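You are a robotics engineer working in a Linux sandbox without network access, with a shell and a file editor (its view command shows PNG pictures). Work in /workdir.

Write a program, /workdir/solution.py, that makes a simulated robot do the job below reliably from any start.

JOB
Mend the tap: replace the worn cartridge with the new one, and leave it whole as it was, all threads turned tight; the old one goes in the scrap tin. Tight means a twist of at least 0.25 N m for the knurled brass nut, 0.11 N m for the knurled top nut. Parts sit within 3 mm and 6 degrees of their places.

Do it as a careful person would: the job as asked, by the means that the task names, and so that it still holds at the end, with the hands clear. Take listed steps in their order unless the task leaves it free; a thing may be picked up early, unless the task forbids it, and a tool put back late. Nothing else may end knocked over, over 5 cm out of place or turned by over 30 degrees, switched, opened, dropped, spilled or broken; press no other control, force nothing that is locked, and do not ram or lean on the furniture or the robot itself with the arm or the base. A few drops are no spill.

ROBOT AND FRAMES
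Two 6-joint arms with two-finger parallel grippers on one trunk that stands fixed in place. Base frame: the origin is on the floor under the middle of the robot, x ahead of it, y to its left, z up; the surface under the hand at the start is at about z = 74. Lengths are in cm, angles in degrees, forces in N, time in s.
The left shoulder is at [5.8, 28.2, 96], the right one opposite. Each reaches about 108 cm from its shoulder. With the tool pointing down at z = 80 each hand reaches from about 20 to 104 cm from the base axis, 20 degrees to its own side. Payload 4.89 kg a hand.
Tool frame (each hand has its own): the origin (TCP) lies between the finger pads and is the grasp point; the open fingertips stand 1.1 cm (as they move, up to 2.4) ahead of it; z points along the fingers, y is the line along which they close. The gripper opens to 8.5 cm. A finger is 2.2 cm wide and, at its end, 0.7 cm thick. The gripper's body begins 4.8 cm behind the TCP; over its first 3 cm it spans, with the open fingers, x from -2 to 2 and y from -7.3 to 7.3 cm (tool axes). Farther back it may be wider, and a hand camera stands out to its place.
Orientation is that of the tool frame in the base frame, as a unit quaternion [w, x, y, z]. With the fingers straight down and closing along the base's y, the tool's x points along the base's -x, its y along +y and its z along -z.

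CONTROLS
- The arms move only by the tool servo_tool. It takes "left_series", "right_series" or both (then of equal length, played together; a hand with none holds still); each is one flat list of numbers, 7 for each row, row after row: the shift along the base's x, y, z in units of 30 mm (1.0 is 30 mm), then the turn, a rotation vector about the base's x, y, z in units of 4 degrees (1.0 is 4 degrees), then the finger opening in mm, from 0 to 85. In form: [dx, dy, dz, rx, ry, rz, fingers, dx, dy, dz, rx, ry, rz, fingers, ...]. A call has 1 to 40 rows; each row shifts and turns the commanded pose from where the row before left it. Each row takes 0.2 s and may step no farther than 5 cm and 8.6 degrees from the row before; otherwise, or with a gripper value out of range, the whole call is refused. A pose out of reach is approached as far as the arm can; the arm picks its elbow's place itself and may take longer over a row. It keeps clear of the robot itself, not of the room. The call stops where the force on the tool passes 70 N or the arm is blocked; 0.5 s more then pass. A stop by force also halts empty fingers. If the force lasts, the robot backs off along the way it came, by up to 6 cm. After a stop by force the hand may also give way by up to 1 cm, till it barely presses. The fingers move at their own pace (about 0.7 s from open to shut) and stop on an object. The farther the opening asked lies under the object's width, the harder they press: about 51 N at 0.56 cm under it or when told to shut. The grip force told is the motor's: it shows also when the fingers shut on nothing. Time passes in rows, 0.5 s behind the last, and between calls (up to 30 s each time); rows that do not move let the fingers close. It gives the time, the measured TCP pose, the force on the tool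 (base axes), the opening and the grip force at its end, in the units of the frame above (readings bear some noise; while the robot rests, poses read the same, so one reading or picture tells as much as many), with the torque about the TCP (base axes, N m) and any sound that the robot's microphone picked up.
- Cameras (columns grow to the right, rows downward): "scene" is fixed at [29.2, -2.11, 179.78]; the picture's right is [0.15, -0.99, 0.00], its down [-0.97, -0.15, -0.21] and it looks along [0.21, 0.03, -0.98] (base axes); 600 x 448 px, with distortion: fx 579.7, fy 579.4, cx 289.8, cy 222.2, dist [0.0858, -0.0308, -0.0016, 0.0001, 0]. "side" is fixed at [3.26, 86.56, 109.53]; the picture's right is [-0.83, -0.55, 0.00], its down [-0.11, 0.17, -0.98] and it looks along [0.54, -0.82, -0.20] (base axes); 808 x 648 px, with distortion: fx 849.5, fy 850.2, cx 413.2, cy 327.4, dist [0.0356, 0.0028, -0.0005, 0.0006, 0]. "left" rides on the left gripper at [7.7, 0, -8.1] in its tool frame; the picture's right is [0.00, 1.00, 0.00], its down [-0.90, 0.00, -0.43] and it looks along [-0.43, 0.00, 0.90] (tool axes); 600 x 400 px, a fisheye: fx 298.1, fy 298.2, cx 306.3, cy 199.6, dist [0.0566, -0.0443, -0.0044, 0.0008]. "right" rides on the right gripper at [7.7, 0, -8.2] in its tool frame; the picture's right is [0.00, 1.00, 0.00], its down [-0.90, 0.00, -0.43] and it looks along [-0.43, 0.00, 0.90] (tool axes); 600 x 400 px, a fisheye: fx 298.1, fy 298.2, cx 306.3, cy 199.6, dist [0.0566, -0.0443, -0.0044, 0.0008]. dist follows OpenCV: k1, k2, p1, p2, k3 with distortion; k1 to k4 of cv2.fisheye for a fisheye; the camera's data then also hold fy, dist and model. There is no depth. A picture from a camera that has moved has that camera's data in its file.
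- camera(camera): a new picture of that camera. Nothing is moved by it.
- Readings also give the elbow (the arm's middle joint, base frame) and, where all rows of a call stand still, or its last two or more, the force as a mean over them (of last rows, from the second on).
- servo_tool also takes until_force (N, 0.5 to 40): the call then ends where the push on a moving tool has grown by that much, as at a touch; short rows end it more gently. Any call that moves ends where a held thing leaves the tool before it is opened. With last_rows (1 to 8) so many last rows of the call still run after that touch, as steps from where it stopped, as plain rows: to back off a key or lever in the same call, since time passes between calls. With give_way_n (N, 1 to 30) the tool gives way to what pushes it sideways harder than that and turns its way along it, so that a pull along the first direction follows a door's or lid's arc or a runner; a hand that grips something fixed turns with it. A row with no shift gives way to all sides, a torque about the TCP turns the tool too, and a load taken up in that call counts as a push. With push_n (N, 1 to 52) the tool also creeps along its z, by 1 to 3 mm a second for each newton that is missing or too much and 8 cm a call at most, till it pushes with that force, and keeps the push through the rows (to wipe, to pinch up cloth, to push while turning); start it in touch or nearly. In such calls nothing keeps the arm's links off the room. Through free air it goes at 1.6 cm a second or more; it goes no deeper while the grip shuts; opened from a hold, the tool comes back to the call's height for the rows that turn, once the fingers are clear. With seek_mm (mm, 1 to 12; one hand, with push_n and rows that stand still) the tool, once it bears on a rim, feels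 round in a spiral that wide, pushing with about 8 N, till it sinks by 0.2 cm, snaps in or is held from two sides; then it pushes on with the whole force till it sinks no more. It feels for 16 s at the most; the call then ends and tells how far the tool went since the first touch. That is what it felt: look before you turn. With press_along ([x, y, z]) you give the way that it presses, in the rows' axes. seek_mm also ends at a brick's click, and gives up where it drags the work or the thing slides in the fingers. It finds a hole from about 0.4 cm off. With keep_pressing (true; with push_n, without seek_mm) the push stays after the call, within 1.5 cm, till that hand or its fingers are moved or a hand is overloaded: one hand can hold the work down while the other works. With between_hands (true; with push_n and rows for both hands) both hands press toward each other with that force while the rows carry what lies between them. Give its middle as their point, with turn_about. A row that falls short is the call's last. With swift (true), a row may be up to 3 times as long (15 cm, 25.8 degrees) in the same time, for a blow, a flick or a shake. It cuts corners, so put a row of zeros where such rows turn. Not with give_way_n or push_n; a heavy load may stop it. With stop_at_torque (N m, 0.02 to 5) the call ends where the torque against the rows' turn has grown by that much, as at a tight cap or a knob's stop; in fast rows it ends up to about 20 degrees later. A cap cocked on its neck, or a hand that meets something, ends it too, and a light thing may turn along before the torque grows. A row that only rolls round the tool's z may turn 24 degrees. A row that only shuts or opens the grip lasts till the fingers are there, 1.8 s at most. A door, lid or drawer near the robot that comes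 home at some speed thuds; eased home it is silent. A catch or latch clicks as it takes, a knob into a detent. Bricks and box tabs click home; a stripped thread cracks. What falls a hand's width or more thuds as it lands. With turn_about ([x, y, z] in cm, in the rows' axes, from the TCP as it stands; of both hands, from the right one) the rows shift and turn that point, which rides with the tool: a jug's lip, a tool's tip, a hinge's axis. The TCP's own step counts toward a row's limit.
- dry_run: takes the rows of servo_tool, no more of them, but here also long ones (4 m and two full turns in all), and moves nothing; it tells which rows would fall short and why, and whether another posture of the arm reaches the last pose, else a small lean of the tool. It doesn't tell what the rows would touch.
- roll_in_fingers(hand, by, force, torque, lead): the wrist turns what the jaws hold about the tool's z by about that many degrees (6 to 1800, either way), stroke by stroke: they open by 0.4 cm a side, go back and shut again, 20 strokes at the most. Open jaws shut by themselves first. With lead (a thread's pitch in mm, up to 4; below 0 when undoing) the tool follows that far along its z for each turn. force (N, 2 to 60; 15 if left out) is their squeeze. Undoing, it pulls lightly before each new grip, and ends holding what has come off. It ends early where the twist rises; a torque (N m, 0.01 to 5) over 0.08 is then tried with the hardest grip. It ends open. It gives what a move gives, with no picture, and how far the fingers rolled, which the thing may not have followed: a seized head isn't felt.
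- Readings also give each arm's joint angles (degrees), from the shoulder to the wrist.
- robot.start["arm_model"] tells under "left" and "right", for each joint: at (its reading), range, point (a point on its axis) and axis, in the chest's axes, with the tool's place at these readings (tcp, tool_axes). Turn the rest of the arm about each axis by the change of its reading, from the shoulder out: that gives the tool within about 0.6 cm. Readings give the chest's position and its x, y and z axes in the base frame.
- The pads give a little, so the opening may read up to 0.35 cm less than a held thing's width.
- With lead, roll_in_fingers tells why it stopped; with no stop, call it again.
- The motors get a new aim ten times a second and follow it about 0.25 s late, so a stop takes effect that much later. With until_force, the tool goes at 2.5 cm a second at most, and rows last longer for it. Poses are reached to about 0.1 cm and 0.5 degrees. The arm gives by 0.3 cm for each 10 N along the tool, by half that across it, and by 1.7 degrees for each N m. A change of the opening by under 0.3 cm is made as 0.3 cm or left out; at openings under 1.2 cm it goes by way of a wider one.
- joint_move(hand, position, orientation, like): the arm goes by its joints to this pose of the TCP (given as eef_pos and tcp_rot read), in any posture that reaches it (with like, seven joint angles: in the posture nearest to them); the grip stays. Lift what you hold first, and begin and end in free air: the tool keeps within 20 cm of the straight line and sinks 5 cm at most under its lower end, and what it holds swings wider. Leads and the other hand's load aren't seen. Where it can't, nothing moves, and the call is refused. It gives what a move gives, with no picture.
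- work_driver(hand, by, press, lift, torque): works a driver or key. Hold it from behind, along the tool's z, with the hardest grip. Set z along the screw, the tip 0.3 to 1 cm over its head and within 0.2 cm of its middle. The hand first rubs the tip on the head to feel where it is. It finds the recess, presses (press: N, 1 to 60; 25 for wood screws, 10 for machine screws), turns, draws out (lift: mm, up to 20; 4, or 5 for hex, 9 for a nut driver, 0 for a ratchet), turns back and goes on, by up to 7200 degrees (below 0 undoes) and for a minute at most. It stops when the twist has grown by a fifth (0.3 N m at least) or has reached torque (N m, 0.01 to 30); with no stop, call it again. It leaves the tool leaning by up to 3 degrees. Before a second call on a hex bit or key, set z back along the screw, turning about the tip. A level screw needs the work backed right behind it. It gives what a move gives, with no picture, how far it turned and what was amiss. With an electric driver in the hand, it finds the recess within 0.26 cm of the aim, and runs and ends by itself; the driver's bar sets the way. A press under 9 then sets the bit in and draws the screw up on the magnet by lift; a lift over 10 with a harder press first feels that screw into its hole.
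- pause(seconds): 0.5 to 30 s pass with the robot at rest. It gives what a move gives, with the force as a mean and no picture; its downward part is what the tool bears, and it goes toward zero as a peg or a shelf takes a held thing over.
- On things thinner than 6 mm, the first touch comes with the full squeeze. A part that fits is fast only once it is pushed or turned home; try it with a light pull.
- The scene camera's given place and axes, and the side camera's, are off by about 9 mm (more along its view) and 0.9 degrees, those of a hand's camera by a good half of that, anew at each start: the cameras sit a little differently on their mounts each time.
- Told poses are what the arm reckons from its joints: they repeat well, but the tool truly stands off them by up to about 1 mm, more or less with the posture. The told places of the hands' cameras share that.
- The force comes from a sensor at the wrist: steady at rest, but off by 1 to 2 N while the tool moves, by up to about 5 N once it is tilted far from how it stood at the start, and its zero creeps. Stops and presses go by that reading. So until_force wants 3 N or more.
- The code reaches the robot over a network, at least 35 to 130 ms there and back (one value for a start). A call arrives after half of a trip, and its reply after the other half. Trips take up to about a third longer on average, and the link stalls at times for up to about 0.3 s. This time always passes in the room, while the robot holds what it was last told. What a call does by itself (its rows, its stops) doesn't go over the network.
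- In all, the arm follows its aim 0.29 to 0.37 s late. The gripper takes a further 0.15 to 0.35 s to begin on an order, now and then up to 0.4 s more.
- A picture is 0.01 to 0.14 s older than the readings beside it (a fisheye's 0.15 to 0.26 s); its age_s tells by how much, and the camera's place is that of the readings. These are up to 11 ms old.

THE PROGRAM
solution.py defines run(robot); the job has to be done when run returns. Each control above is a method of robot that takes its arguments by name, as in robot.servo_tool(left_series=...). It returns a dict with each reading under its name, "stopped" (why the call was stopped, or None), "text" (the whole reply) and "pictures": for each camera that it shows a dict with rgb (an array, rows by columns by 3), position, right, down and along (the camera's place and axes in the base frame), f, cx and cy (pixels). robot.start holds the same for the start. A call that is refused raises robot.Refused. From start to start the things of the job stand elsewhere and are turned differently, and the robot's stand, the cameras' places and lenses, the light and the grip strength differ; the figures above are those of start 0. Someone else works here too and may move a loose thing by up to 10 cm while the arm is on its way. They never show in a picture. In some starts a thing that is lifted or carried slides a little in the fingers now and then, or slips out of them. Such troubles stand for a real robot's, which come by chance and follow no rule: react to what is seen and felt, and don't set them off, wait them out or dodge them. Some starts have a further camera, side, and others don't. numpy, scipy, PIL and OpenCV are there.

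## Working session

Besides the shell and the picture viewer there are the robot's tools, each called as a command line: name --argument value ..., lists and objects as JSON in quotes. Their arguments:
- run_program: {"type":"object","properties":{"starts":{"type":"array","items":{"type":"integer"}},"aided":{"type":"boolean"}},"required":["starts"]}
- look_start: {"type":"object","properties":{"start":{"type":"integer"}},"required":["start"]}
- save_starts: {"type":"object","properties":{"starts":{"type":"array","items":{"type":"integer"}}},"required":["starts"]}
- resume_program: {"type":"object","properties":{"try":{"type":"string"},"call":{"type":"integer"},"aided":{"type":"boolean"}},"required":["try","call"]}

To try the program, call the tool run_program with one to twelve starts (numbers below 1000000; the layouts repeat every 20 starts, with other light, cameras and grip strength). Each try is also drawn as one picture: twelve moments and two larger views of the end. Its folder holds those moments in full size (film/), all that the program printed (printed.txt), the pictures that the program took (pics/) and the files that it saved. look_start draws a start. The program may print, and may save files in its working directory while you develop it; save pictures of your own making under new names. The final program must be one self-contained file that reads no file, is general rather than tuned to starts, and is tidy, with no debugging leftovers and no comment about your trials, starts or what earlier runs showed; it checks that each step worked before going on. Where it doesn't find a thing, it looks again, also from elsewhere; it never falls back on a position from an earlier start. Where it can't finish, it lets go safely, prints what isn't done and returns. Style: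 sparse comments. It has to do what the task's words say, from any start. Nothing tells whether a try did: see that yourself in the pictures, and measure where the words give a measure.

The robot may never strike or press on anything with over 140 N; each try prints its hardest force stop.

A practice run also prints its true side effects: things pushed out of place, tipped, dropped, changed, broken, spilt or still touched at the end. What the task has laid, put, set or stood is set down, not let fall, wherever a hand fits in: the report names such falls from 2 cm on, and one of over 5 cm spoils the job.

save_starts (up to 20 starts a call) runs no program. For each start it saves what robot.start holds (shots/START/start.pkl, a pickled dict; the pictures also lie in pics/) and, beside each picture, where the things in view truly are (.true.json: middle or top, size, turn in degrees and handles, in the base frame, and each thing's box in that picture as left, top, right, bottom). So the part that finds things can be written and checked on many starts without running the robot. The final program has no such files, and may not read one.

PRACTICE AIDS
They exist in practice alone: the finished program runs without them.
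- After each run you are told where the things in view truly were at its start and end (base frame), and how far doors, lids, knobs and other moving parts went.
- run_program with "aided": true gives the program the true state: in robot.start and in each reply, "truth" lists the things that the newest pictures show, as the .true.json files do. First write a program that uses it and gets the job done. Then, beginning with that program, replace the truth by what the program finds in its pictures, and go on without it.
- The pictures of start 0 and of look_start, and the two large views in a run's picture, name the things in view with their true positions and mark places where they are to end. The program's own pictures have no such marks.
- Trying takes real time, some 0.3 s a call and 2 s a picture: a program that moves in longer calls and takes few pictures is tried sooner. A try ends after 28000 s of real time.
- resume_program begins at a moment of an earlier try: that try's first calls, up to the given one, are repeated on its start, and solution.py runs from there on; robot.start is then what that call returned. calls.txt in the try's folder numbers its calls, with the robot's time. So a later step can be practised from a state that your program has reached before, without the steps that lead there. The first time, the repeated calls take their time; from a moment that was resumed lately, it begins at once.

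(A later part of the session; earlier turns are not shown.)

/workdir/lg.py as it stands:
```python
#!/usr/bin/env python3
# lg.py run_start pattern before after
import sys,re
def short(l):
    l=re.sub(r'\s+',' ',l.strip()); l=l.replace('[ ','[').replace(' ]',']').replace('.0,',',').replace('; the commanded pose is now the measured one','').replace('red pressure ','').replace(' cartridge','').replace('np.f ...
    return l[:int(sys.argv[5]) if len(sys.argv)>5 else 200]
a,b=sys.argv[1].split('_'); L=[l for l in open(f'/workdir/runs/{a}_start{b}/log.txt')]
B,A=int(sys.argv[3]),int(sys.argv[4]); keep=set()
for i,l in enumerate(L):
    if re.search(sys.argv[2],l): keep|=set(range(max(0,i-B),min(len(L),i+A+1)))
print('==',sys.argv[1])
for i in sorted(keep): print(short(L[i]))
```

View /workdir/v/m.png

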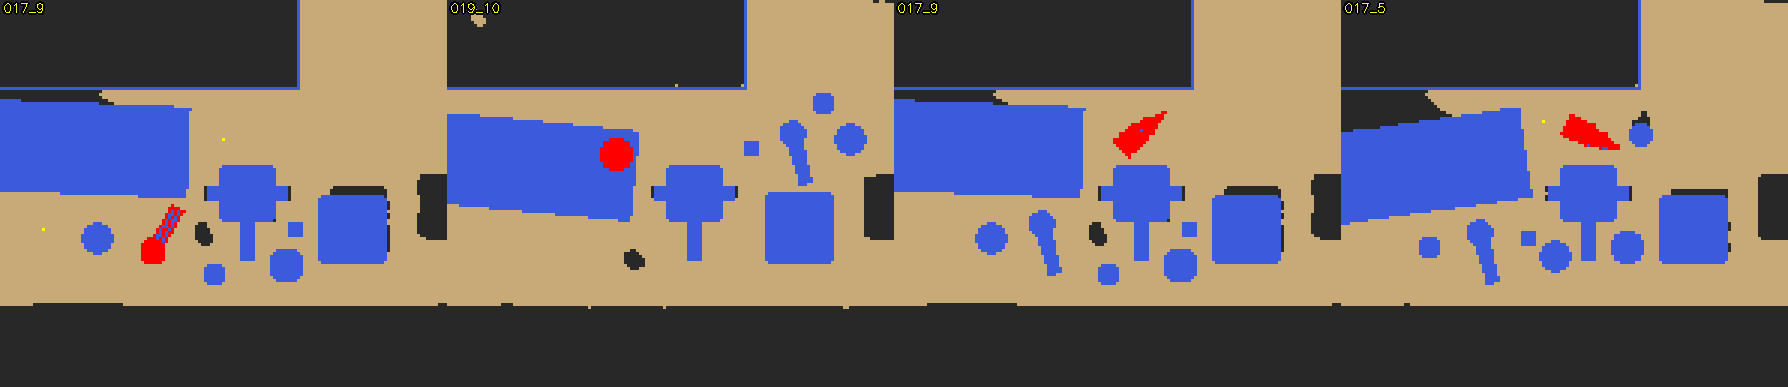

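run_program --starts '[140,141,143,145,146,148,150,152,156,158]' --aided true

```text
start 140: the program ran to its end; ended at 1030 s after 597 calls; force stops 0; side effects: tap worn was dropped, not set down; picture: runs/026_start140/film.png
truly, at the start (base frame, cm): new cartridge middle [46.3, 0.2, 78.6], turned 37.0 degrees; chrome handle middle [54.8, 3.0, 86.0], turned -90.0 degrees; chrome dome middle [58.0, 3.0, 83.3], turned -90.0 degrees; knurled top nut middle [58.0, 3.0, 87.7], turned -90.0 degrees; scrap tin top [52.0, -14.5, 74.4], turned -90.0 degrees; wall lamp plug middle [74.8, 36.2, 112.2], turned -90.0 degrees; leaflet middle [63.9, 31.2, 88.3], turned -100.0 degrees; wall lamp cord middle [74.5, 29.5, 134.3]; teal mailer left wall top middle [55.6, -31.4, 74.1], turned to 0.0 degrees (shut 90.0, open 0.0); teal mailer left inner wall middle [55.6, -28.2, 74.1], turned to 0.0 degrees (shut 90.0, open 0.0); teal mailer left outer wall middle [55.6, -34.7, 74.1], turned to -0.0 degrees (shut 90.0, open 0.0); teal mailer left back ear middle [64.1, -35.5, 74.1], turned to 0.0 degrees (shut 90.0, open 0.0); teal mailer left front ear middle [47.1, -35.5, 74.1], turned to -0.0 degrees (shut 90.0, open 0.0); teal mailer left lid wing middle [72.7, -36.6, 74.1], turned to 0.0 degrees (shut 90.0, open 0.0); teal mailer middle [55.6, -47.0, 74.1], turned -90.0 degrees; scrap tin middle [52.0, -14.5, 75.4], turned -90.0 degrees
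truly, at the end (base frame, cm): new cartridge middle [57.9, 3.0, 83.1], turned -91.0 degrees; chrome handle middle [54.8, 3.1, 86.0], turned -91.0 degrees; chrome dome middle [58.0, 3.0, 83.3], turned -90.0 degrees; knurled top nut middle [58.0, 3.0, 87.7], turned -113.0 degrees; worn cartridge middle [51.1, -16.5, 76.2], turned 135.0 degrees; scrap tin top [52.0, -14.5, 74.4], turned -90.0 degrees; scrap tin middle [52.0, -14.5, 75.4], turned -90.0 degrees; teal mailer left inner wall middle [55.6, -28.2, 74.1], turned to 0.0 degrees (shut 90.0, open 0.0); teal mailer left wall top middle [55.6, -31.4, 74.1], turned to 0.0 degrees (shut 90.0, open 0.0); teal mailer left outer wall middle [55.6, -34.7, 74.1], turned to -0.0 degrees (shut 90.0, open 0.0); teal mailer left front ear middle [47.1, -35.5, 74.1], turned to -0.0 degrees (shut 90.0, open 0.0); wall lamp plug middle [74.8, 36.2, 112.2], turned -90.0 degrees; teal mailer left back ear middle [64.1, -35.5, 74.1], turned to 0.0 degrees (shut 90.0, open 0.0)
truly, parts that move: teal mailer left wall top turns from 90 (shut) to 0 (open) degrees: 0 at the start, 0 to 0 on the way, 0 at the end; teal mailer left inner wall turns from 90 (shut) to 0 (open) degrees: 0 at the start, 0 to 0 on the way, 0 at the end; teal mailer left outer wall turns from 90 (shut) to 0 (open) degrees: -0 at the start, -0 to -0 on the way, -0 at the end; teal mailer left back ear turns from 90 (shut) to 0 (open) degrees: 0 at the start, 0 to 0 on the way, 0 at the end; teal mailer left front ear turns from 90 (shut) to 0 (open) degrees: -0 at the start, -0 to -0 on the way, -0 at the end; teal mailer left lid wing turns from 90 (shut) to 0 (open) degrees: 0 at the start, 0 to 0 on the way, 0 at the end; teal mailer lid turns from 90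 (shut) to 0 (open) degrees: -0 at the start, -0 to -0 on the way, -0 at the end; teal mailer back wall turns from 90 (shut) to 0 (open) degrees: -0 at the start, -0 to -0 on the way, -0 at the end
trying again: it slipped out of the fingers
trying again: it slipped out of the fingers
trying again: it slipped out of the fingers
The tap is mended.

start 141: the program ran to its end; ended at 919 s after 457 calls; force stops 0; side effects: none; picture: runs/026_start141/film.png
truly, at the start (base frame, cm): new cartridge middle [93.8, -7.2, 78.6], turned 68.0 degrees; chrome handle middle [79.7, -7.0, 86.0], turned -90.0 degrees; chrome dome middle [83.0, -7.0, 83.3], turned -90.0 degrees; knurled top nut middle [83.0, -7.0, 87.7], turned -90.0 degrees; scrap tin top [77.0, -24.5, 74.4], turned -90.0 degrees; scrap tin middle [77.0, -24.5, 75.4], turned -90.0 degrees; teal mailer left front ear middle [72.1, -45.5, 74.1], turned to -0.0 degrees (shut 90.0, open 0.0); teal mailer left inner wall middle [80.6, -38.2, 74.1], turned to 0.0 degrees (shut 90.0, open 0.0); teal mailer left wall top middle [80.6, -41.4, 74.1], turned to 0.0 degrees (shut 90.0, open 0.0); teal mailer left outer wall middle [80.6, -44.7, 74.1], turned to -0.0 degrees (shut 90.0, open 0.0); leaflet middle [88.9, 22.7, 88.3], turned -94.0 degrees
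truly, at the end (base frame, cm): new cartridge middle [97.0, -4.0, 75.8], turned 23.0 degrees; red pressure ring middle [86.0, -18.0, 74.5], turned -75.0 degrees; chrome handle middle [73.2, 1.3, 74.9], turned -75.0 degrees; knurled brass nut middle [90.5, -23.9, 75.0], turned -87.0 degrees; chrome dome middle [74.0, -13.5, 75.5], turned -46.0 degrees; knurled top nut middle [90.5, -16.5, 74.8], turned -92.0 degrees; worn cartridge middle [76.8, -24.6, 79.0], turned -75.0 degrees; scrap tin top [77.0, -24.5, 74.4], turned -90.0 degrees; scrap tin middle [77.0, -24.5, 75.4], turned -90.0 degrees; teal mailer left inner wall middle [80.6, -38.2, 74.1], turned to 0.0 degrees (shut 90.0, open 0.0); leaflet middle [88.9, 22.7, 88.3], turned -94.0 degrees; teal mailer left wall top middle [80.6, -41.4, 74.1], turned to 0.0 degrees (shut 90.0, open 0.0); teal mailer left back ear middle [89.1, -45.5, 74.1], turned to 0.0 degrees (shut 90.0, open 0.0); teal mailer left outer wall middle [80.6, -44.7, 74.1], turned to -0.0 degrees (shut 90.0, open 0.0); teal mailer left lid wing middle [97.7, -46.7, 74.1], turned to 0.0 degrees (shut 90.0, open 0.0); teal mailer left front ear middle [72.1, -45.5, 74.1], turned to -0.0 degrees (shut 90.0, open 0.0)
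truly, parts that move: teal mailer left front ear turns from 90 (shut) to 0 (open) degrees: -0 at the start, -0 to -0 on the way, -0 at the end; teal mailer left inner wall turns from 90 (shut) to 0 (open) degrees: 0 at the start, 0 to 0 on the way, 0 at the end; teal mailer left wall top turns from 90 (shut) to 0 (open) degrees: 0 at the start, 0 to 0 on the way, 0 at the end; teal mailer left outer wall turns from 90 (shut) to 0 (open) degrees: -0 at the start, -0 to -0 on the way, -0 at the end; teal mailer left back ear turns from 90 (shut) to 0 (open) degrees: 0 at the start, 0 to 0 on the way, 0 at the end; teal mailer left lid wing turns from 90 (shut) to 0 (open) degrees: 0 at the start, 0 to 0 on the way, 0 at the end; teal mailer back wall turns from 90 (shut) to 0 (open) degrees: -0 at the start, -0 to -0 on the way, -0 at the end; teal mailer lid turns from 90 (shut) to 0 (open) degrees: -0 at the start, -0 to -0 on the way, -0 at the end
trying again: it slipped out of the fingers
trying again: the new cartridge is not where it was
trying again: the new cartridge is not where it was
trying again: the new cartridge is not where it was
trying again: the new cartridge is not where it was
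trying again: the new cartridge is not where it was
trying again: the new cartridge is not where it was
Stopped: too many setbacks. Not done: fit the new cartridge; fit the pressure ring; fit the brass nut; fit the dome; fit the handle; fit the top nut; check the scrap tin.

start 143: the program ran to its end; ended at 1046 s after 622 calls; force stops 0; side effects: none; picture: runs/026_start143/film.png
truly, at the start (base frame, cm): new cartridge middle [72.2, 15.6, 78.6], turned 98.0 degrees; chrome handle middle [79.8, 8.0, 86.0], turned -90.0 degrees; chrome dome middle [83.0, 8.0, 83.3], turned -90.0 degrees; knurled top nut middle [83.0, 8.0, 87.7], turned -90.0 degrees; scrap tin top [77.0, -9.5, 74.4], turned -90.0 degrees; teal mailer left front ear middle [72.1, -30.5, 74.1], turned to -0.0 degrees (shut 90.0, open 0.0); teal mailer left wall top middle [80.6, -26.4, 74.1], turned to 0.0 degrees (shut 90.0, open 0.0); teal mailer left inner wall middle [80.6, -23.2, 74.1], turned to 0.0 degrees (shut 90.0, open 0.0); teal mailer left outer wall middle [80.6, -29.7, 74.1], turned to -0.0 degrees (shut 90.0, open 0.0); teal mailer front wall middle [72.0, -42.0, 74.1], turned to 0.0 degrees (shut 90.0, open 0.0); scrap tin middle [77.0, -9.5, 75.4], turned -90.0 degrees; teal mailer middle [80.6, -42.0, 74.1], turned -90.0 degrees; teal mailer left back ear middle [89.1, -30.5, 74.1], turned to 0.0 degrees (shut 90.0, open 0.0); teal mailer right front ear middle [72.1, -53.5, 74.1], turned to -0.0 degrees (shut 90.0, open 0.0); leaflet middle [91.7, 38.4, 88.3], turned -92.0 degrees; teal mailer back wall middle [89.2, -42.0, 74.1], turned to -0.0 degrees (shut 90.0, open 0.0)
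truly, at the end (base frame, cm): new cartridge middle [82.9, 7.9, 83.1], turned -91.0 degrees; chrome handle middle [79.8, 8.0, 86.0], turned -91.0 degrees; chrome dome middle [83.0, 8.0, 83.3], turned -91.0 degrees; knurled top nut middle [83.0, 8.0, 87.7], turned 144.0 degrees; worn cartridge middle [75.9, -9.6, 79.0], turned -75.0 degrees; scrap tin top [77.0, -9.5, 74.4], turned -90.0 degrees; scrap tin middle [77.0, -9.5, 75.4], turned -90.0 degrees; teal mailer left inner wall middle [80.6, -23.2, 74.1], turned to 0.0 degrees (shut 90.0, open 0.0); teal mailer left wall top middle [80.6, -26.4, 74.1], turned to 0.0 degrees (shut 90.0, open 0.0); teal mailer left front ear middle [72.1, -30.5, 74.1], turned to -0.0 degrees (shut 90.0, open 0.0); teal mailer left outer wall middle [80.6, -29.7, 74.1], turned to -0.0 degrees (shut 90.0, open 0.0)
truly, parts that move: teal mailer left front ear turns from 90 (shut) to 0 (open) degrees: -0 at the start, -0 to -0 on the way, -0 at the end; teal mailer left wall top turns from 90 (shut) to 0 (open) degrees: 0 at the start, 0 to 0 on the way, 0 at the end; teal mailer left inner wall turns from 90 (shut) to 0 (open) degrees: 0 at the start, 0 to 0 on the way, 0 at the end; teal mailer left outer wall turns from 90 (shut) to 0 (open) degrees: -0 at the start, -0 to -0 on the way, -0 at the end; teal mailer front wall turns from 90 (shut) to 0 (open) degrees: 0 at the start, 0 to 0 on the way, 0 at the end; teal mailer left back ear turns from 90 (shut) to 0 (open) degrees: 0 at the start, 0 to 0 on the way, 0 at the end; teal mailer right front ear turns from 90 (shut) to 0 (open) degrees: -0 at the start, -0 to -0 on the way, -0 at the end; teal mailer back wall turns from 90 (shut) to 0 (open) degrees: -0 at the start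, -0 to -0 on the way, -0 at the end
trying again: it slipped out of the fingers
trying again: the fingers met something on the way to a part
trying again: it slipped out of the fingers
trying again: it slipped out of the fingers
The tap is mended.

start 145: the program ran to its end; ended at 506 s after 282 calls; force stops 0; side effects: none; picture: runs/026_start145/film.png
truly, at the start (base frame, cm): new cartridge middle [92.8, -0.7, 78.6], turned 143.0 degrees; chrome handle middle [79.8, 8.0, 86.0], turned -90.0 degrees; chrome dome middle [83.0, 8.0, 83.3], turned -90.0 degrees; knurled top nut middle [83.0, 8.0, 87.7], turned -90.0 degrees; scrap tin top [77.0, -9.5, 74.4], turned -90.0 degrees; teal mailer left front ear middle [72.1, -30.5, 74.1], turned to -0.0 degrees (shut 90.0, open 0.0); teal mailer left outer wall middle [80.6, -29.7, 74.1], turned to -0.0 degrees (shut 90.0, open 0.0); teal mailer left wall top middle [80.6, -26.4, 74.1], turned to 0.0 degrees (shut 90.0, open 0.0); teal mailer front wall middle [72.0, -42.0, 74.1], turned to 0.0 degrees (shut 90.0, open 0.0); teal mailer left inner wall middle [80.6, -23.2, 74.1], turned to 0.0 degrees (shut 90.0, open 0.0); teal mailer middle [80.6, -42.0, 74.1], turned -90.0 degrees; scrap tin middle [77.0, -9.5, 75.4], turned -90.0 degrees; teal mailer left back ear middle [89.1, -30.5, 74.1], turned to 0.0 degrees (shut 90.0, open 0.0); leaflet middle [86.8, 39.3, 88.3], turned -82.0 degrees; teal mailer right front ear middle [72.1, -53.5, 74.1], turned to -0.0 degrees (shut 90.0, open 0.0); teal mailer back wall middle [89.2, -42.0, 74.1], turned to -0.0 degrees (shut 90.0, open 0.0)
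truly, at the end (base frame, cm): 
truly, parts that move: teal mailer left front ear turns from 90 (shut) to 0 (open) degrees: -0 at the start, -0 to -0 on the way, -0 at the end; teal mailer left outer wall turns from 90 (shut) to 0 (open) degrees: -0 at the start, -0 to -0 on the way, -0 at the end; teal mailer left wall top turns from 90 (shut) to 0 (open) degrees: 0 at the start, 0 to 0 on the way, 0 at the end; teal mailer front wall turns from 90 (shut) to 0 (open) degrees: 0 at the start, 0 to 0 on the way, 0 at the end; teal mailer left inner wall turns from 90 (shut) to 0 (open) degrees: 0 at the start, 0 to 0 on the way, 0 at the end; teal mailer left back ear turns from 90 (shut) to 0 (open) degrees: 0 at the start, 0 to 0 on the way, 0 at the end; teal mailer right front ear turns from 90 (shut) to 0 (open) degrees: -0 at the start, -0 to -0 on the way, -0 at the end; teal mailer back wall turns from 90 (shut) to 0 (open) degrees: -0 at the start, -0 to -0 on the way, -0 at the end
trying again: it slipped out of the fingers
trying again: it slipped out of the fingers
trying again: the hand cannot get at the dome
trying again: the hand cannot get at the dome
trying again: the hand cannot get at the dome
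trying again: the hand cannot get at the dome
trying again: the hand cannot get at the dome
trying again: the hand cannot get at the dome
Stopped: too many setbacks. Not done: take off the dome; take off the brass nut; take off the pressure ring; put the worn cartridge in the scrap tin; fit the new cartridge; fit the pressure ring; fit the brass nut; fit the dome; fit the handle; fit the top nut; check the scrap tin.

start 146: the program ran to its end; ended at 1121 s after 710 calls; force stops 0; side effects: none; picture: runs/026_start146/film.png
truly, at the start (base frame, cm): new cartridge middle [72.0, 13.4, 78.6], turned -87.0 degrees; chrome handle middle [79.7, -2.0, 86.0], turned -90.0 degrees; chrome dome middle [83.0, -2.0, 83.3], turned -90.0 degrees; knurled top nut middle [83.0, -2.0, 87.7], turned -90.0 degrees; scrap tin top [77.0, -19.5, 74.4], turned -90.0 degrees; leaflet middle [88.4, 28.8, 88.3], turned -86.0 degrees; wall lamp plug middle [99.8, 31.2, 112.2], turned -90.0 degrees; scrap tin middle [77.0, -19.5, 75.4], turned -90.0 degrees; teal mailer left front ear middle [72.1, -40.5, 74.1], turned to -0.0 degrees (shut 90.0, open 0.0); teal mailer left inner wall middle [80.6, -33.2, 74.1], turned to 0.0 degrees (shut 90.0, open 0.0); teal mailer left wall top middle [80.6, -36.4, 74.1], turned to 0.0 degrees (shut 90.0, open 0.0); teal mailer left outer wall middle [80.6, -39.7, 74.1], turned to -0.0 degrees (shut 90.0, open 0.0)
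truly, at the end (base frame, cm): new cartridge middle [82.9, -2.0, 83.1], turned -90.0 degrees; chrome handle middle [79.8, -2.0, 86.0], turned -91.0 degrees; chrome dome middle [83.0, -2.0, 83.3], turned -88.0 degrees; knurled top nut middle [83.0, -2.0, 87.7], turned -43.0 degrees; worn cartridge middle [76.8, -19.5, 79.0], turned -75.0 degrees; scrap tin top [77.0, -19.5, 74.4], turned -90.0 degrees; scrap tin middle [77.0, -19.5, 75.4], turned -90.0 degrees; teal mailer left inner wall middle [80.6, -33.2, 74.1], turned to 0.0 degrees (shut 90.0, open 0.0); teal mailer left wall top middle [80.6, -36.4, 74.1], turned to 0.0 degrees (shut 90.0, open 0.0); teal mailer left outer wall middle [80.6, -39.7, 74.1], turned to -0.0 degrees (shut 90.0, open 0.0); teal mailer left front ear middle [72.1, -40.5, 74.1], turned to -0.0 degrees (shut 90.0, open 0.0); teal mailer left back ear middle [89.1, -40.5, 74.1], turned to 0.0 degrees (shut 90.0, open 0.0)
truly, parts that move: teal mailer left front ear turns from 90 (shut) to 0 (open) degrees: -0 at the start, -0 to -0 on the way, -0 at the end; teal mailer left inner wall turns from 90 (shut) to 0 (open) degrees: 0 at the start, 0 to 0 on the way, 0 at the end; teal mailer left wall top turns from 90 (shut) to 0 (open) degrees: 0 at the start, 0 to 0 on the way, 0 at the end; teal mailer left outer wall turns from 90 (shut) to 0 (open) degrees: -0 at the start, -0 to -0 on the way, -0 at the end; teal mailer left back ear turns from 90 (shut) to 0 (open) degrees: 0 at the start, 0 to 0 on the way, 0 at the end; teal mailer left lid wing turns from 90 (shut) to 0 (open) degrees: 0 at the start, 0 to 0 on the way, 0 at the end; teal mailer back wall turns from 90 (shut) to 0 (open) degrees: -0 at the start, -0 to -0 on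 the way, -0 at the end; teal mailer lid turns from 90 (shut) to 0 (open) degrees: -0 at the start, -0 to -0 on the way, -0 at the end
trying again: it slipped out of the fingers
trying again: it slipped out of the fingers
trying again: it slipped out of the fingers
trying again: the brass nut does not go on
The tap is mended.

start 148: the program ran to its end; ended at 1166 s after 636 calls; force stops 0; side effects: none; picture: runs/026_start148/film.png
truly, at the start (base frame, cm): new cartridge middle [59.9, 14.5, 78.6], turned 65.0 degrees; chrome handle middle [64.8, 8.0, 86.0], turned -90.0 degrees; chrome dome middle [68.0, 8.0, 83.3], turned -90.0 degrees; knurled top nut middle [68.0, 8.0, 87.7], turned -90.0 degrees; scrap tin top [62.0, -9.5, 74.4], turned -90.0 degrees; teal mailer left inner wall middle [65.6, -23.2, 74.1], turned to 0.0 degrees (shut 90.0, open 0.0); teal mailer left wall top middle [65.6, -26.4, 74.1], turned to 0.0 degrees (shut 90.0, open 0.0); wall lamp plug middle [84.8, 41.2, 112.2], turned -90.0 degrees; scrap tin middle [62.0, -9.5, 75.4], turned -90.0 degrees; teal mailer left outer wall middle [65.6, -29.7, 74.1], turned to -0.0 degrees (shut 90.0, open 0.0); teal mailer left back ear middle [74.1, -30.5, 74.1], turned to 0.0 degrees (shut 90.0, open 0.0); leaflet middle [76.7, 39.8, 88.3], turned -92.0 degrees; teal mailer left front ear middle [57.1, -30.5, 74.1], turned to -0.0 degrees (shut 90.0, open 0.0); teal mailer left lid wing middle [82.7, -31.7, 74.1], turned to 0.0 degrees (shut 90.0, open 0.0); teal mailer middle [65.6, -42.0, 74.1], turned -90.0 degrees; teal mailer back wall middle [74.2, -42.0, 74.1], turned to -0.0 degrees (shut 90.0, open 0.0)
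truly, at the end (base frame, cm): new cartridge middle [67.9, 8.0, 83.1], turned -91.0 degrees; chrome handle middle [64.8, 8.2, 86.0], turned -93.0 degrees; chrome dome middle [68.0, 8.0, 83.3], turned -90.0 degrees; knurled top nut middle [68.0, 8.0, 87.7], turned -110.0 degrees; worn cartridge middle [61.8, -9.6, 79.0], turned -74.0 degrees; scrap tin top [62.0, -9.5, 74.4], turned -90.0 degrees; scrap tin middle [62.0, -9.5, 75.4], turned -90.0 degrees; teal mailer left inner wall middle [65.6, -23.2, 74.1], turned to 0.0 degrees (shut 90.0, open 0.0); teal mailer left wall top middle [65.6, -26.4, 74.1], turned to 0.0 degrees (shut 90.0, open 0.0); teal mailer left outer wall middle [65.6, -29.7, 74.1], turned to -0.0 degrees (shut 90.0, open 0.0); teal mailer left front ear middle [57.1, -30.5, 74.1], turned to -0.0 degrees (shut 90.0, open 0.0); teal mailer left back ear middle [74.1, -30.5, 74.1], turned to 0.0 degrees (shut 90.0, open 0.0)
truly, parts that move: teal mailer left inner wall turns from 90 (shut) to 0 (open) degrees: 0 at the start, 0 to 0 on the way, 0 at the end; teal mailer left wall top turns from 90 (shut) to 0 (open) degrees: 0 at the start, 0 to 0 on the way, 0 at the end; teal mailer left outer wall turns from 90 (shut) to 0 (open) degrees: -0 at the start, -0 to -0 on the way, -0 at the end; teal mailer left back ear turns from 90 (shut) to 0 (open) degrees: 0 at the start, 0 to 0 on the way, 0 at the end; teal mailer left front ear turns from 90 (shut) to 0 (open) degrees: -0 at the start, -0 to -0 on the way, -0 at the end; teal mailer left lid wing turns from 90 (shut) to 0 (open) degrees: 0 at the start, 0 to 0 on the way, 0 at the end; teal mailer back wall turns from 90 (shut) to 0 (open) degrees: -0 at the start, -0 to -0 on the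 way, -0 at the end; teal mailer lid turns from 90 (shut) to 0 (open) degrees: -0 at the start, -0 to -0 on the way, -0 at the end
trying again: it slipped out of the fingers
trying again: the pressure ring is not in the fingers as it should be
trying again: it slipped out of the fingers
The tap is mended.

start 150: the program ran to its end; ended at 936 s after 534 calls; force stops 0; side effects: none; picture: runs/026_start150/film.png
truly, at the start (base frame, cm): new cartridge middle [61.7, 23.2, 78.6], turned 131.0 degrees; chrome handle middle [69.7, 13.0, 86.0], turned -90.0 degrees; chrome dome middle [73.0, 13.0, 83.3], turned -90.0 degrees; knurled top nut middle [73.0, 13.0, 87.7], turned -90.0 degrees; scrap tin top [67.0, -4.5, 74.4], turned -90.0 degrees; leaflet middle [77.8, 44.1, 88.3], turned -96.0 degrees; wall lamp plug middle [89.7, 46.2, 112.2], turned -90.0 degrees; scrap tin middle [67.0, -4.5, 75.4], turned -90.0 degrees; teal mailer left inner wall middle [70.6, -18.2, 74.1], turned to 0.0 degrees (shut 90.0, open 0.0); teal mailer left front ear middle [62.1, -25.5, 74.1], turned to -0.0 degrees (shut 90.0, open 0.0); teal mailer left wall top middle [70.6, -21.4, 74.1], turned to 0.0 degrees (shut 90.0, open 0.0); teal mailer left outer wall middle [70.6, -24.7, 74.1], turned to -0.0 degrees (shut 90.0, open 0.0); wall lamp cord middle [89.5, 39.6, 134.3]
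truly, at the end (base frame, cm): new cartridge middle [72.9, 13.1, 83.1], turned -91.0 degrees; chrome handle middle [69.8, 13.1, 86.0], turned -91.0 degrees; chrome dome middle [73.0, 13.0, 83.3], turned -90.0 degrees; knurled top nut middle [73.0, 13.0, 87.7], turned 112.0 degrees; worn cartridge middle [66.8, -4.6, 79.0], turned -75.0 degrees; scrap tin top [67.0, -4.5, 74.4], turned -90.0 degrees; scrap tin middle [67.0, -4.5, 75.4], turned -90.0 degrees; teal mailer left inner wall middle [70.6, -18.2, 74.1], turned to 0.0 degrees (shut 90.0, open 0.0); teal mailer left wall top middle [70.6, -21.4, 74.1], turned to 0.0 degrees (shut 90.0, open 0.0); teal mailer left outer wall middle [70.6, -24.7, 74.1], turned to -0.0 degrees (shut 90.0, open 0.0); teal mailer left front ear middle [62.1, -25.5, 74.1], turned to -0.0 degrees (shut 90.0, open 0.0); teal mailer left back ear middle [79.1, -25.5, 74.1], turned to 0.0 degrees (shut 90.0, open 0.0)
truly, parts that move: teal mailer left inner wall turns from 90 (shut) to 0 (open) degrees: 0 at the start, 0 to 0 on the way, 0 at the end; teal mailer left front ear turns from 90 (shut) to 0 (open) degrees: -0 at the start, -0 to -0 on the way, -0 at the end; teal mailer left wall top turns from 90 (shut) to 0 (open) degrees: 0 at the start, 0 to 0 on the way, 0 at the end; teal mailer left outer wall turns from 90 (shut) to 0 (open) degrees: -0 at the start, -0 to -0 on the way, -0 at the end; teal mailer left back ear turns from 90 (shut) to 0 (open) degrees: 0 at the start, 0 to 0 on the way, 0 at the end; teal mailer left lid wing turns from 90 (shut) to 0 (open) degrees: 0 at the start, 0 to 0 on the way, 0 at the end; teal mailer back wall turns from 90 (shut) to 0 (open) degrees: -0 at the start, -0 to -0 on the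 way, -0 at the end; teal mailer lid turns from 90 (shut) to 0 (open) degrees: -0 at the start, -0 to -0 on the way, -0 at the end
trying again: it slipped out of the fingers
The tap is mended.

start 152: the program ran to its end; ended at 1919 s after 893 calls; force stops 0; side effects: none; picture: runs/026_start152/film.png
truly, at the start (base frame, cm): new cartridge middle [78.7, 29.1, 78.6], turned -145.0 degrees; chrome handle middle [79.8, 3.0, 86.0], turned -90.0 degrees; chrome dome middle [83.0, 3.0, 83.3], turned -90.0 degrees; knurled top nut middle [83.0, 3.0, 87.7], turned -90.0 degrees; scrap tin top [71.5, 5.0, 74.4], turned 90.0 degrees; wall lamp plug middle [99.8, 36.2, 112.2], turned -90.0 degrees; leaflet middle [92.9, 34.0, 88.3], turned -90.0 degrees; scrap tin middle [71.5, 5.0, 75.4], turned 90.0 degrees; wall lamp cord middle [99.5, 29.5, 134.3]
truly, at the end (base frame, cm): new cartridge middle [82.9, 3.0, 83.1], turned -90.0 degrees; chrome handle middle [79.8, 3.0, 86.0], turned -91.0 degrees; chrome dome middle [83.0, 3.0, 83.3], turned 35.0 degrees; knurled top nut middle [83.0, 3.0, 87.7], turned -5.0 degrees; worn cartridge middle [69.6, 6.8, 79.0], turned -105.0 degrees; scrap tin top [71.5, 5.0, 74.4], turned 90.0 degrees; scrap tin middle [71.5, 5.0, 75.4], turned 90.0 degrees; teal mailer left inner wall middle [80.8, -28.7, 74.2], turned to -0.0 degrees (shut 90.0, open 0.0); teal mailer left wall top middle [80.8, -31.9, 74.2], turned to -0.0 degrees (shut 90.0, open 0.0); teal mailer left front ear middle [72.3, -36.0, 74.2], turned to 0.0 degrees (shut 90.0, open 0.0); teal mailer left outer wall middle [80.8, -35.2, 74.2], turned to 0.0 degrees (shut 90.0, open 0.0)
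truly, parts that move: teal mailer left inner wall turns from 90 (shut) to 0 (open) degrees: 0 at the start, 0 to 0 on the way, -0 at the end; teal mailer left wall top turns from 90 (shut) to 0 (open) degrees: 0 at the start, 0 to 0 on the way, -0 at the end; teal mailer left front ear turns from 90 (shut) to 0 (open) degrees: -0 at the start, -0 to -0 on the way, 0 at the end; teal mailer left outer wall turns from 90 (shut) to 0 (open) degrees: -0 at the start, -0 to -0 on the way, 0 at the end; teal mailer left back ear turns from 90 (shut) to 0 (open) degrees: 0 at the start, 0 to 0 on the way, 0 at the end; teal mailer left lid wing turns from 90 (shut) to 0 (open) degrees: 0 at the start, 0 to 0 on the way, 0 at the end; teal mailer front wall turns from 90 (shut) to 0 (open) degrees: 0 at the start, 0 to 0 on the way, 0 at the end; teal mailer back wall turns from 90 (shut) to 0 (open) degrees: -0 at the start, -0 to -0 on the way, -0 at the end
trying again: it slipped out of the fingers
trying again: it slipped out of the fingers
trying again: the worn cartridge is not where it was
trying again: the worn cartridge is not where it was
trying again: the fingers met something on the way to a part
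trying again: it slipped out of the fingers
The tap is mended.

start 156: the program ran to its end; ended at 2126 s after 1052 calls; force stops 0; side effects: tap worn was dropped, not set down; picture: runs/026_start156/film.png
truly, at the start (base frame, cm): new cartridge middle [69.8, 5.5, 78.6], turned 42.0 degrees; chrome handle middle [74.7, 3.0, 86.0], turned -90.0 degrees; chrome dome middle [78.0, 3.0, 83.3], turned -90.0 degrees; knurled top nut middle [78.0, 3.0, 87.7], turned -90.0 degrees; scrap tin top [72.0, -14.5, 74.4], turned -90.0 degrees; leaflet middle [81.8, 33.4, 88.3], turned -104.0 degrees; wall lamp plug middle [94.7, 36.2, 112.2], turned -90.0 degrees; scrap tin middle [72.0, -14.5, 75.4], turned -90.0 degrees; teal mailer left front ear middle [67.1, -35.5, 74.1], turned to -0.0 degrees (shut 90.0, open 0.0)
truly, at the end (base frame, cm): new cartridge middle [77.9, 3.0, 83.1], turned -90.0 degrees; chrome handle middle [86.7, -15.2, 74.9], turned -5.0 degrees; knurled brass nut middle [78.0, 3.0, 83.0], turned 129.0 degrees; chrome dome middle [81.8, -16.2, 75.5], turned -98.0 degrees; knurled top nut middle [85.5, -6.5, 74.8], turned 30.0 degrees; worn cartridge middle [70.7, -15.1, 76.4], turned -9.0 degrees; scrap tin top [71.9, -14.9, 74.4], turned -90.0 degrees; scrap tin middle [71.9, -14.9, 75.4], turned -90.0 degrees; leaflet middle [81.8, 33.4, 88.3], turned -104.0 degrees; teal mailer left inner wall middle [75.6, -28.2, 74.1], turned to 0.0 degrees (shut 90.0, open 0.0); teal mailer left wall top middle [75.6, -31.4, 74.1], turned to 0.0 degrees (shut 90.0, open 0.0); teal mailer left outer wall middle [75.6, -34.7, 74.1], turned to -0.0 degrees (shut 90.0, open 0.0); wall lamp plug middle [94.7, 36.2, 112.2], turned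 -90.0 degrees; teal mailer left back ear middle [84.1, -35.5, 74.1], turned to 0.0 degrees (shut 90.0, open 0.0); teal mailer left front ear middle [67.1, -35.5, 74.1], turned to -0.0 degrees (shut 90.0, open 0.0)
truly, parts that move: teal mailer left front ear turns from 90 (shut) to 0 (open) degrees: -0 at the start, -0 to -0 on the way, -0 at the end; teal mailer left inner wall turns from 90 (shut) to 0 (open) degrees: 0 at the start, 0 to 0 on the way, 0 at the end; teal mailer left wall top turns from 90 (shut) to 0 (open) degrees: 0 at the start, 0 to 0 on the way, 0 at the end; teal mailer left outer wall turns from 90 (shut) to 0 (open) degrees: -0 at the start, -0 to -0 on the way, -0 at the end; teal mailer left back ear turns from 90 (shut) to 0 (open) degrees: 0 at the start, 0 to 0 on the way, 0 at the end; teal mailer left lid wing turns from 90 (shut) to 0 (open) degrees: 0 at the start, 0 to 0 on the way, 0 at the end; teal mailer back wall turns from 90 (shut) to 0 (open) degrees: -0 at the start, -0 to -0 on the way, -0 at the end; teal mailer lid turns from 90 (shut) to 0 (open) degrees: -0 at the start, -0 to -0 on the way, -0 at the end
trying again: it slipped out of the fingers
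trying again: it slipped out of the fingers
trying again: the new cartridge is not where it was
trying again: it slipped out of the fingers
trying again: it slipped out of the fingers
trying again: the dome is not where it was
trying again: the dome is not to be seen
trying again: the dome is not to be seen
trying again: the dome is not to be seen
trying again: the dome is not to be seen
trying again: the dome is not in the fingers as it should be
Stopped: too many setbacks. Not done: fit the dome; fit the handle; fit the top nut; check the scrap tin.

start 158: the program ran to its end; ended at 1392 s after 768 calls; force stops 0; side effects: none; picture: runs/026_start158/film.png
truly, at the start (base frame, cm): new cartridge middle [75.0, -12.5, 78.6], turned -153.0 degrees; chrome handle middle [79.7, -7.0, 86.0], turned -90.0 degrees; chrome dome middle [83.0, -7.0, 83.3], turned -90.0 degrees; knurled top nut middle [83.0, -7.0, 87.7], turned -90.0 degrees; scrap tin top [77.0, -24.5, 74.4], turned -90.0 degrees; teal mailer left front ear middle [72.1, -45.5, 74.1], turned to -0.0 degrees (shut 90.0, open 0.0); teal mailer front wall middle [72.0, -57.0, 74.1], turned to 0.0 degrees (shut 90.0, open 0.0); teal mailer left outer wall middle [80.6, -44.7, 74.1], turned to -0.0 degrees (shut 90.0, open 0.0); teal mailer left wall top middle [80.6, -41.4, 74.1], turned to 0.0 degrees (shut 90.0, open 0.0); teal mailer left inner wall middle [80.6, -38.2, 74.1], turned to 0.0 degrees (shut 90.0, open 0.0); teal mailer middle [80.6, -57.0, 74.1], turned -90.0 degrees; scrap tin middle [77.0, -24.5, 75.4], turned -90.0 degrees; teal mailer left back ear middle [89.1, -45.5, 74.1], turned to 0.0 degrees (shut 90.0, open 0.0); teal mailer right front ear middle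 [72.1, -68.5, 74.1], turned to -0.0 degrees (shut 90.0, open 0.0); teal mailer back wall middle [89.2, -57.0, 74.1], turned to -0.0 degrees (shut 90.0, open 0.0); teal mailer right outer wall middle [80.6, -69.3, 74.1], turned to -0.0 degrees (shut 90.0, open 0.0)
truly, at the end (base frame, cm): new cartridge middle [82.9, -7.0, 83.1], turned -90.0 degrees; chrome handle middle [79.8, -6.9, 86.0], turned -90.0 degrees; chrome dome middle [83.0, -7.0, 83.3], turned -90.0 degrees; knurled top nut middle [83.0, -7.0, 87.7], turned -67.0 degrees; worn cartridge middle [76.9, -24.6, 79.0], turned -76.0 degrees; scrap tin top [76.9, -24.9, 74.4], turned -92.0 degrees; scrap tin middle [76.9, -24.9, 75.4], turned -92.0 degrees; teal mailer left inner wall middle [80.6, -38.2, 74.1], turned to 0.0 degrees (shut 90.0, open 0.0); teal mailer left wall top middle [80.6, -41.4, 74.1], turned to 0.0 degrees (shut 90.0, open 0.0); teal mailer left outer wall middle [80.6, -44.7, 74.1], turned to -0.0 degrees (shut 90.0, open 0.0); teal mailer left front ear middle [72.1, -45.5, 74.1], turned to -0.0 degrees (shut 90.0, open 0.0); teal mailer left back ear middle [89.1, -45.5, 74.1], turned to 0.0 degrees (shut 90.0, open 0.0)
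truly, parts that move: teal mailer left front ear turns from 90 (shut) to 0 (open) degrees: -0 at the start, -0 to -0 on the way, -0 at the end; teal mailer front wall turns from 90 (shut) to 0 (open) degrees: 0 at the start, 0 to 0 on the way, 0 at the end; teal mailer left outer wall turns from 90 (shut) to 0 (open) degrees: -0 at the start, -0 to -0 on the way, -0 at the end; teal mailer left wall top turns from 90 (shut) to 0 (open) degrees: 0 at the start, 0 to 0 on the way, 0 at the end; teal mailer left inner wall turns from 90 (shut) to 0 (open) degrees: 0 at the start, 0 to 0 on the way, 0 at the end; teal mailer left back ear turns from 90 (shut) to 0 (open) degrees: 0 at the start, 0 to 0 on the way, 0 at the end; teal mailer right front ear turns from 90 (shut) to 0 (open) degrees: -0 at the start, -0 to -0 on the way, -0 at the end; teal mailer back wall turns from 90 (shut) to 0 (open) degrees: -0 at the start, -0 to -0 on the way, -0 at the end
trying again: it slipped out of the fingers
trying again: it slipped out of the fingers
trying again: it slipped out of the fingers
trying again: the fingers met something on the way to a part
trying again: the brass nut is not where it was
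The tap is mended.
```

```bash
cd /workdir; for s in 140 141 145; do python lg.py 026_$s 'INJECT|SETBACK|inspect|rearrange|drag|flip|perched|nook|left the tool.*\] [0-9]' 0 0 175 | head -13; done
```

```text
== 026_140
[351.6] INJECT pressure ring [4.52 -7.98 6.04 120.1 0.17]
[351.6] SETBACK it slipped out of the fingers
[378.3] inspect pressure ring [61.73 -5.51 74.] (([61.67, -5.46, 73.97]), ([-0.01, -0.01, 1.]), (-1.425711783209103)) 0.69
[405.9] INJECT worn [-4.21 -12.25 15.84 25.41 0.05]
[405.9] SETBACK it slipped out of the fingers
[437.9] inspect worn [52.22 -15.72 74.35] (([54.46, -13.32, 76.16]), ([-0.71, -0.71, 0.]), (131.07185161692223)) 0.43
[465.9] inspect new [46.2 0.4 74.] (([46.2 , 0.4 , 74.09]), ([-0.01, -0.01, 1.]), (0.868879255057504)) 0.49
[465.9] rearrange new 0 [45.89 0.08 81.23 -135. -15.] [([-1.19, -1.19, 6.28])] [68.28 3.65 81.23 -120. -15.]
[488.1] INJECT new [-12.72 -3.53 10.51 -135.05 -15.05]
[488.1] SETBACK it slipped out of the fingers
[513.7] inspect new [46.18 0.37 74.] (([46.1 , 0.43, 74.07]), ([0. , -0.02, 1.]), (0.5282487632837274)) 0.50
[533.9] inspect new [46.1 0.37 74.] (([46.13, 0.4 , 74.11]), ([-0.01, -0.01, 1.]), (-0.6142152708217992)) 0.49
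== 026_141
[428.4] inspect new [93.82 -7.18 74.04] (([93.81, -7.22, 74.16]), ([-0.01, 0. , 1.]), (-0.18946746132447911)) 0.52
[428.4] rearrange new 0 [93.56 -7.57 81.27 -120. -15.] [(0, 0, 6.5)] [75.31 8.6 81.27 -120. -15.]
[450.3] INJECT new [8.03 -0.65 17.7 -119.69 -14.98]
[450.3] SETBACK it slipped out of the fingers
[474.6] inspect new [98.21 -3.01 74.04] (([99.54, -5.99, 75.69]), ([-0.46, 0.89, 0.02]), (-7.422913254926212)) 0.60
[480.7] inspect new [98.02 -3.06 74.04] (([99.58, -5.98, 75.63]), ([-0.46, 0.89, 0.01]), (9.48144684619804)) 0.61
[480.7] drag new [97.43 -4.26 80.01 15. 20.] [-5.66 -5.66 0.]
[517.1] inspect new [92.42 -8.7 74.04] (([90.63, -4.25, 75.72]), ([0. , -1. , 0.01]), (19.540961564584705)) 0.16
[517.1] SETBACK the new is not where it was
[550.6] inspect new [97.83 -3.48 74.04] (([99.22, -6.48, 75.73]), ([-0.45, 0.89, 0.]), (18.66159590597803)) 0.58
[568.4] inspect new [97.73 -3.53 74.04] (([99.21, -6.47, 75.74]), ([-0.46, 0.89, 0.01]), (24.42759244865958)) 0.59
[568.4] drag new [97.09 -3.66 80.13 15. 20.] [-4. -6.93 0.]
== 026_145
[155.2] INJECT top nut [-5.66 7.53 12.24 75.14 -0.23]
[155.2] SETBACK it slipped out of the fingers
[181.2] inspect top nut [77.16 35.12 73.94] (([77.18, 35.13, 73.9]), ([-0.06, -0.02, 1.]), (-0.9557912251868215)) 0.56
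[241.4] INJECT dome [-5.28 -3.78 16.2 41.33 0.3]
[241.4] SETBACK it slipped out of the fingers
[265.4] perched dome (([83.38, 7.72, 81.87]), (5.222761150129082), (172.89360375221278)) 0.34
[285.5] nook dome [74.94 7.96 73.94] (([77.31, 10.97, 76.27]), (81.84939679389403)) 0.30
[303.5] inspect dome [78.82 10.84 73.94] (([80.79, 10.75, 76.54]), ([-0.98, 0.2 , 0.01]), (-96.38700735942246)) 0.24
[320.3] nook dome [89.94 7.96 73.94] (([89.92, 10.9 , 76.77]), (89.54887146290721)) 0.23
[342.8] nook dome [76.94 -9.79 73.94] (([74.18, -12.6 , 76.4]), (91.70022952855756)) 0.21
[347.7] nook dome [89.92 20.41 73.94] (([90.73, 27.08, 76.42]), (92.01426329175939)) 0.35
[350.1] inspect dome [91.93 26.14 73.94] (([91.89, 29.31, 75.58]), ([0.88, -0.43, 0.19]), (67.06648533792614)) 0.43
```

```bash
cd /workdir; python lg.py 026_156 'INJECT|SETBACK|inspect|rearrange|drag|flip|perched|nook|set down (worn|dome)' 0 0 165 | head -48
```

```text
== 026_156
[219.2] SETBACK it slipped out of the fingers
[248.8] inspect dome [69.9 -2.99 73.99] (([69.91, -2.97, 74.01]), ([-0.01, -0.01, 1.]), (2.1505163490933783)) 0.63
[425.1] INJECT worn [-4.26 -12.26 15.91 25.54 0.04]
[425.1] SETBACK it slipped out of the fingers
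[458.2] inspect worn [71.04 -13.95 74.34] (([71.44, -10.57, 76.14]), ([-0.15, -0.98, 0.09]), (58.149867501024474)) 0.46
[489.9] inspect new [69.69 5.66 73.99] (([69.68, 5.55, 74.1]), ([0. , 0.02, 1.]), (-0.6185573526046696)) 0.47
[489.9] drag new [69.68 5.6 85.69 -105. 0.] [-2.5 4.33 0.]
[530.4] inspect new [67.18 9.93 73.99] (([65.44, 11.8 , 75.64]), ([0.09, -0.99, -0.05]), (-26.44005551035582)) 0.15
[530.4] SETBACK the new is not where it was
[566.2] inspect new [61.2 3.52 73.99] (([64.49, 3.51, 75.74]), ([-1. , 0.01, 0.01]), (2.764012965826252)) 0.56
[586.6] inspect new [61.19 3.53 73.99] (([64.5 , 3.49, 75.73]), ([-1. , 0.01, 0.01]), (73.83667862770182)) 0.56
[586.6] rearrange new 0 [61.73 3.51 76.55 179.53 -45.] [(0, 0, 6.5)] [66.7 10. 76.76 0. 44.68]
[626.5] inspect new [67.51 10. 73.99] (([67.4 , 9.99, 74.06]), ([-0., -0., 1.]), (-4.048398585788212)) 0.46
[648.5] SETBACK it slipped out of the fingers
[680.8] inspect new [67.54 14.87 73.99] (([67.79, 11.55, 75.7]), ([-0.08, 1. , 0.01]), (-10.028330064431621)) 0.57
[700.5] inspect new [67.52 14.84 73.99] (([67.79, 11.55, 75.71]), ([-0.08, 1. , 0.01]), (-3.8257971248912184)) 0.57
[700.5] rearrange new 90 [67.69 12.8 76.9 -85.38 -15.] [([0.14, -1.68, 6.28])] [85.51 -29.53 76.92 -90. -14.51]
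[746.8] inspect new [85.51 -27.5 73.99] (([85.45, -30.86, 75.66]), ([0.01, 1. , 0.01]), (-15.699974881483204)) 0.54
[746.8] rearrange new 0 [85.48 -28.09 76.49 89.39 -45.] [(0, 0, 6.5)] [65.32 8.9 76.77 -30. 44.24]
[787.7] inspect new [66.01 8.5 73.99] (([65.91, 8.58, 74.07]), ([-0., -0., 1.]), (153.923033552853)) 0.44
[1024.4] INJECT dome [-0.38 -4.49 18.07 -66.74 -0.16]
[1024.4] SETBACK it slipped out of the fingers
[1053.1] inspect dome [80.41 -13.56 73.99] (([80.48, -13.6 , 74.06]), ([0., -0., 1.]), (4.804940098145377)) 0.60
[1073.9] inspect dome [80.49 -13.6 73.99] (([80.48, -13.59, 74.03]), ([0., 0., 1.]), (-0.6642679592404276)) 0.61
[1073.9] drag dome [80.49 -13.59 79.44 -150. 0.] [1.25 2.17 0.]
[1116.3] inspect dome [81.74 -11.42 73.99] (([80.68, -13.65, 77.04]), ([-0.01, 0.01, -1.]), (-175.5816411468696)) 0.52
[1116.3] drag dome [80.36 -13.38 79.44 -150. 0.] [5.66 -5.66 0.]
[1159.9] inspect dome [86.33 -19.3 73.99] (([87.51, -19.36, 76.88]), ([-0.99, 0.1 , -0.02]), (-106.62853714546124)) 0.22
[1159.9] SETBACK the dome is not where it was
[1189.4] inspect dome [82.78 -16.69 73.99] (([81.8 , -16.17, 77.04]), ([-0.01, -0. , -1.]), (179.05878494452304)) 0.55
[1207.6] inspect dome [87.11 -12.74 73.99] (([89.16, -14.85, 76.42]), ([-0.97, 0.25, 0.05]), (-81.51478482337359)) 0.21
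[1226.1] inspect dome [86.33 -19.3 73.99] (([87.55, -19.14, 76.73]), ([-0.99, 0.14, 0.01]), (-68.98211056491122)) 0.22
[1243.4] perched dome (([77.99, 3. , 81.97]), (1.3492328018929367), (-177.82493701191518)) 0.35
[1269.1] inspect dome [86.62 -16.2 73.99] (([85.67, -17.45, 76.78]), ([1. , -0.01, -0.02]), (12.907142505366146)) 0.21
[1287.8] inspect dome [85.05 -22.92 73.99] (([84.16, -23.53, 75.41]), ([0.97, -0.01, 0.25]), (153.109451059054)) 0.19
[1305.7] inspect dome [86.33 -19.3 73.99] (([87.53, -19.33, 76.86]), ([-0.99, 0.13, -0.]), (84.71150401507566)) 0.24
[1323.7] nook dome [70.01 3. 73.99] (([69.74, 1.74, 75.98]), (89.93853780810765)) 0.21
[1341.8] nook dome [85.01 3. 73.99] (([81.47, 0.04, 76.83]), (92.04351180016737)) 0.24
[1360.5] nook dome [72.01 -14.75 73.99] (([72.82, -12.57, 76.81]), (92.96046771686392)) 0.24
[1370.6] nook dome [77.25 15.1 73.99] (([73.63, 16.1 , 76.2]), (83.69922147402622)) 0.27
[1378.1] inspect dome [73.14 17.54 73.99] (([74.58, 18.43, 76.22]), ([-0.59, 0.8 , 0.1]), (-7.618499860267515)) 0.24
[1378.1] SETBACK the dome is not to be seen
[1404.4] inspect dome [82.43 -16.17 73.99] (([81.81, -16.17, 77.04]), ([-0., -0., -1.]), (179.3507360366608)) 0.55
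[1423.4] inspect dome [84.94 -22.59 73.99] (([83.83, -23.33, 76.71]), ([1. , 0.06, 0.01]), (-147.01544935315417)) 0.17
[1442.5] inspect dome [86.33 -19.3 73.99] (([84.46, -17.78, 76.71]), ([1. , -0.06, -0.05]), (-17.05732817816115)) 0.22
[1459.2] perched dome (([77.97, 3.03, 82.02]), (1.4168497706660907), (-177.4692529396222)) 0.34
[1485.8] inspect dome [86.57 -17.51 73.99] (([87.56, -19.24, 76.88]), ([-0.99, 0.15, 0.02]), (62.46925207346489)) 0.23
```

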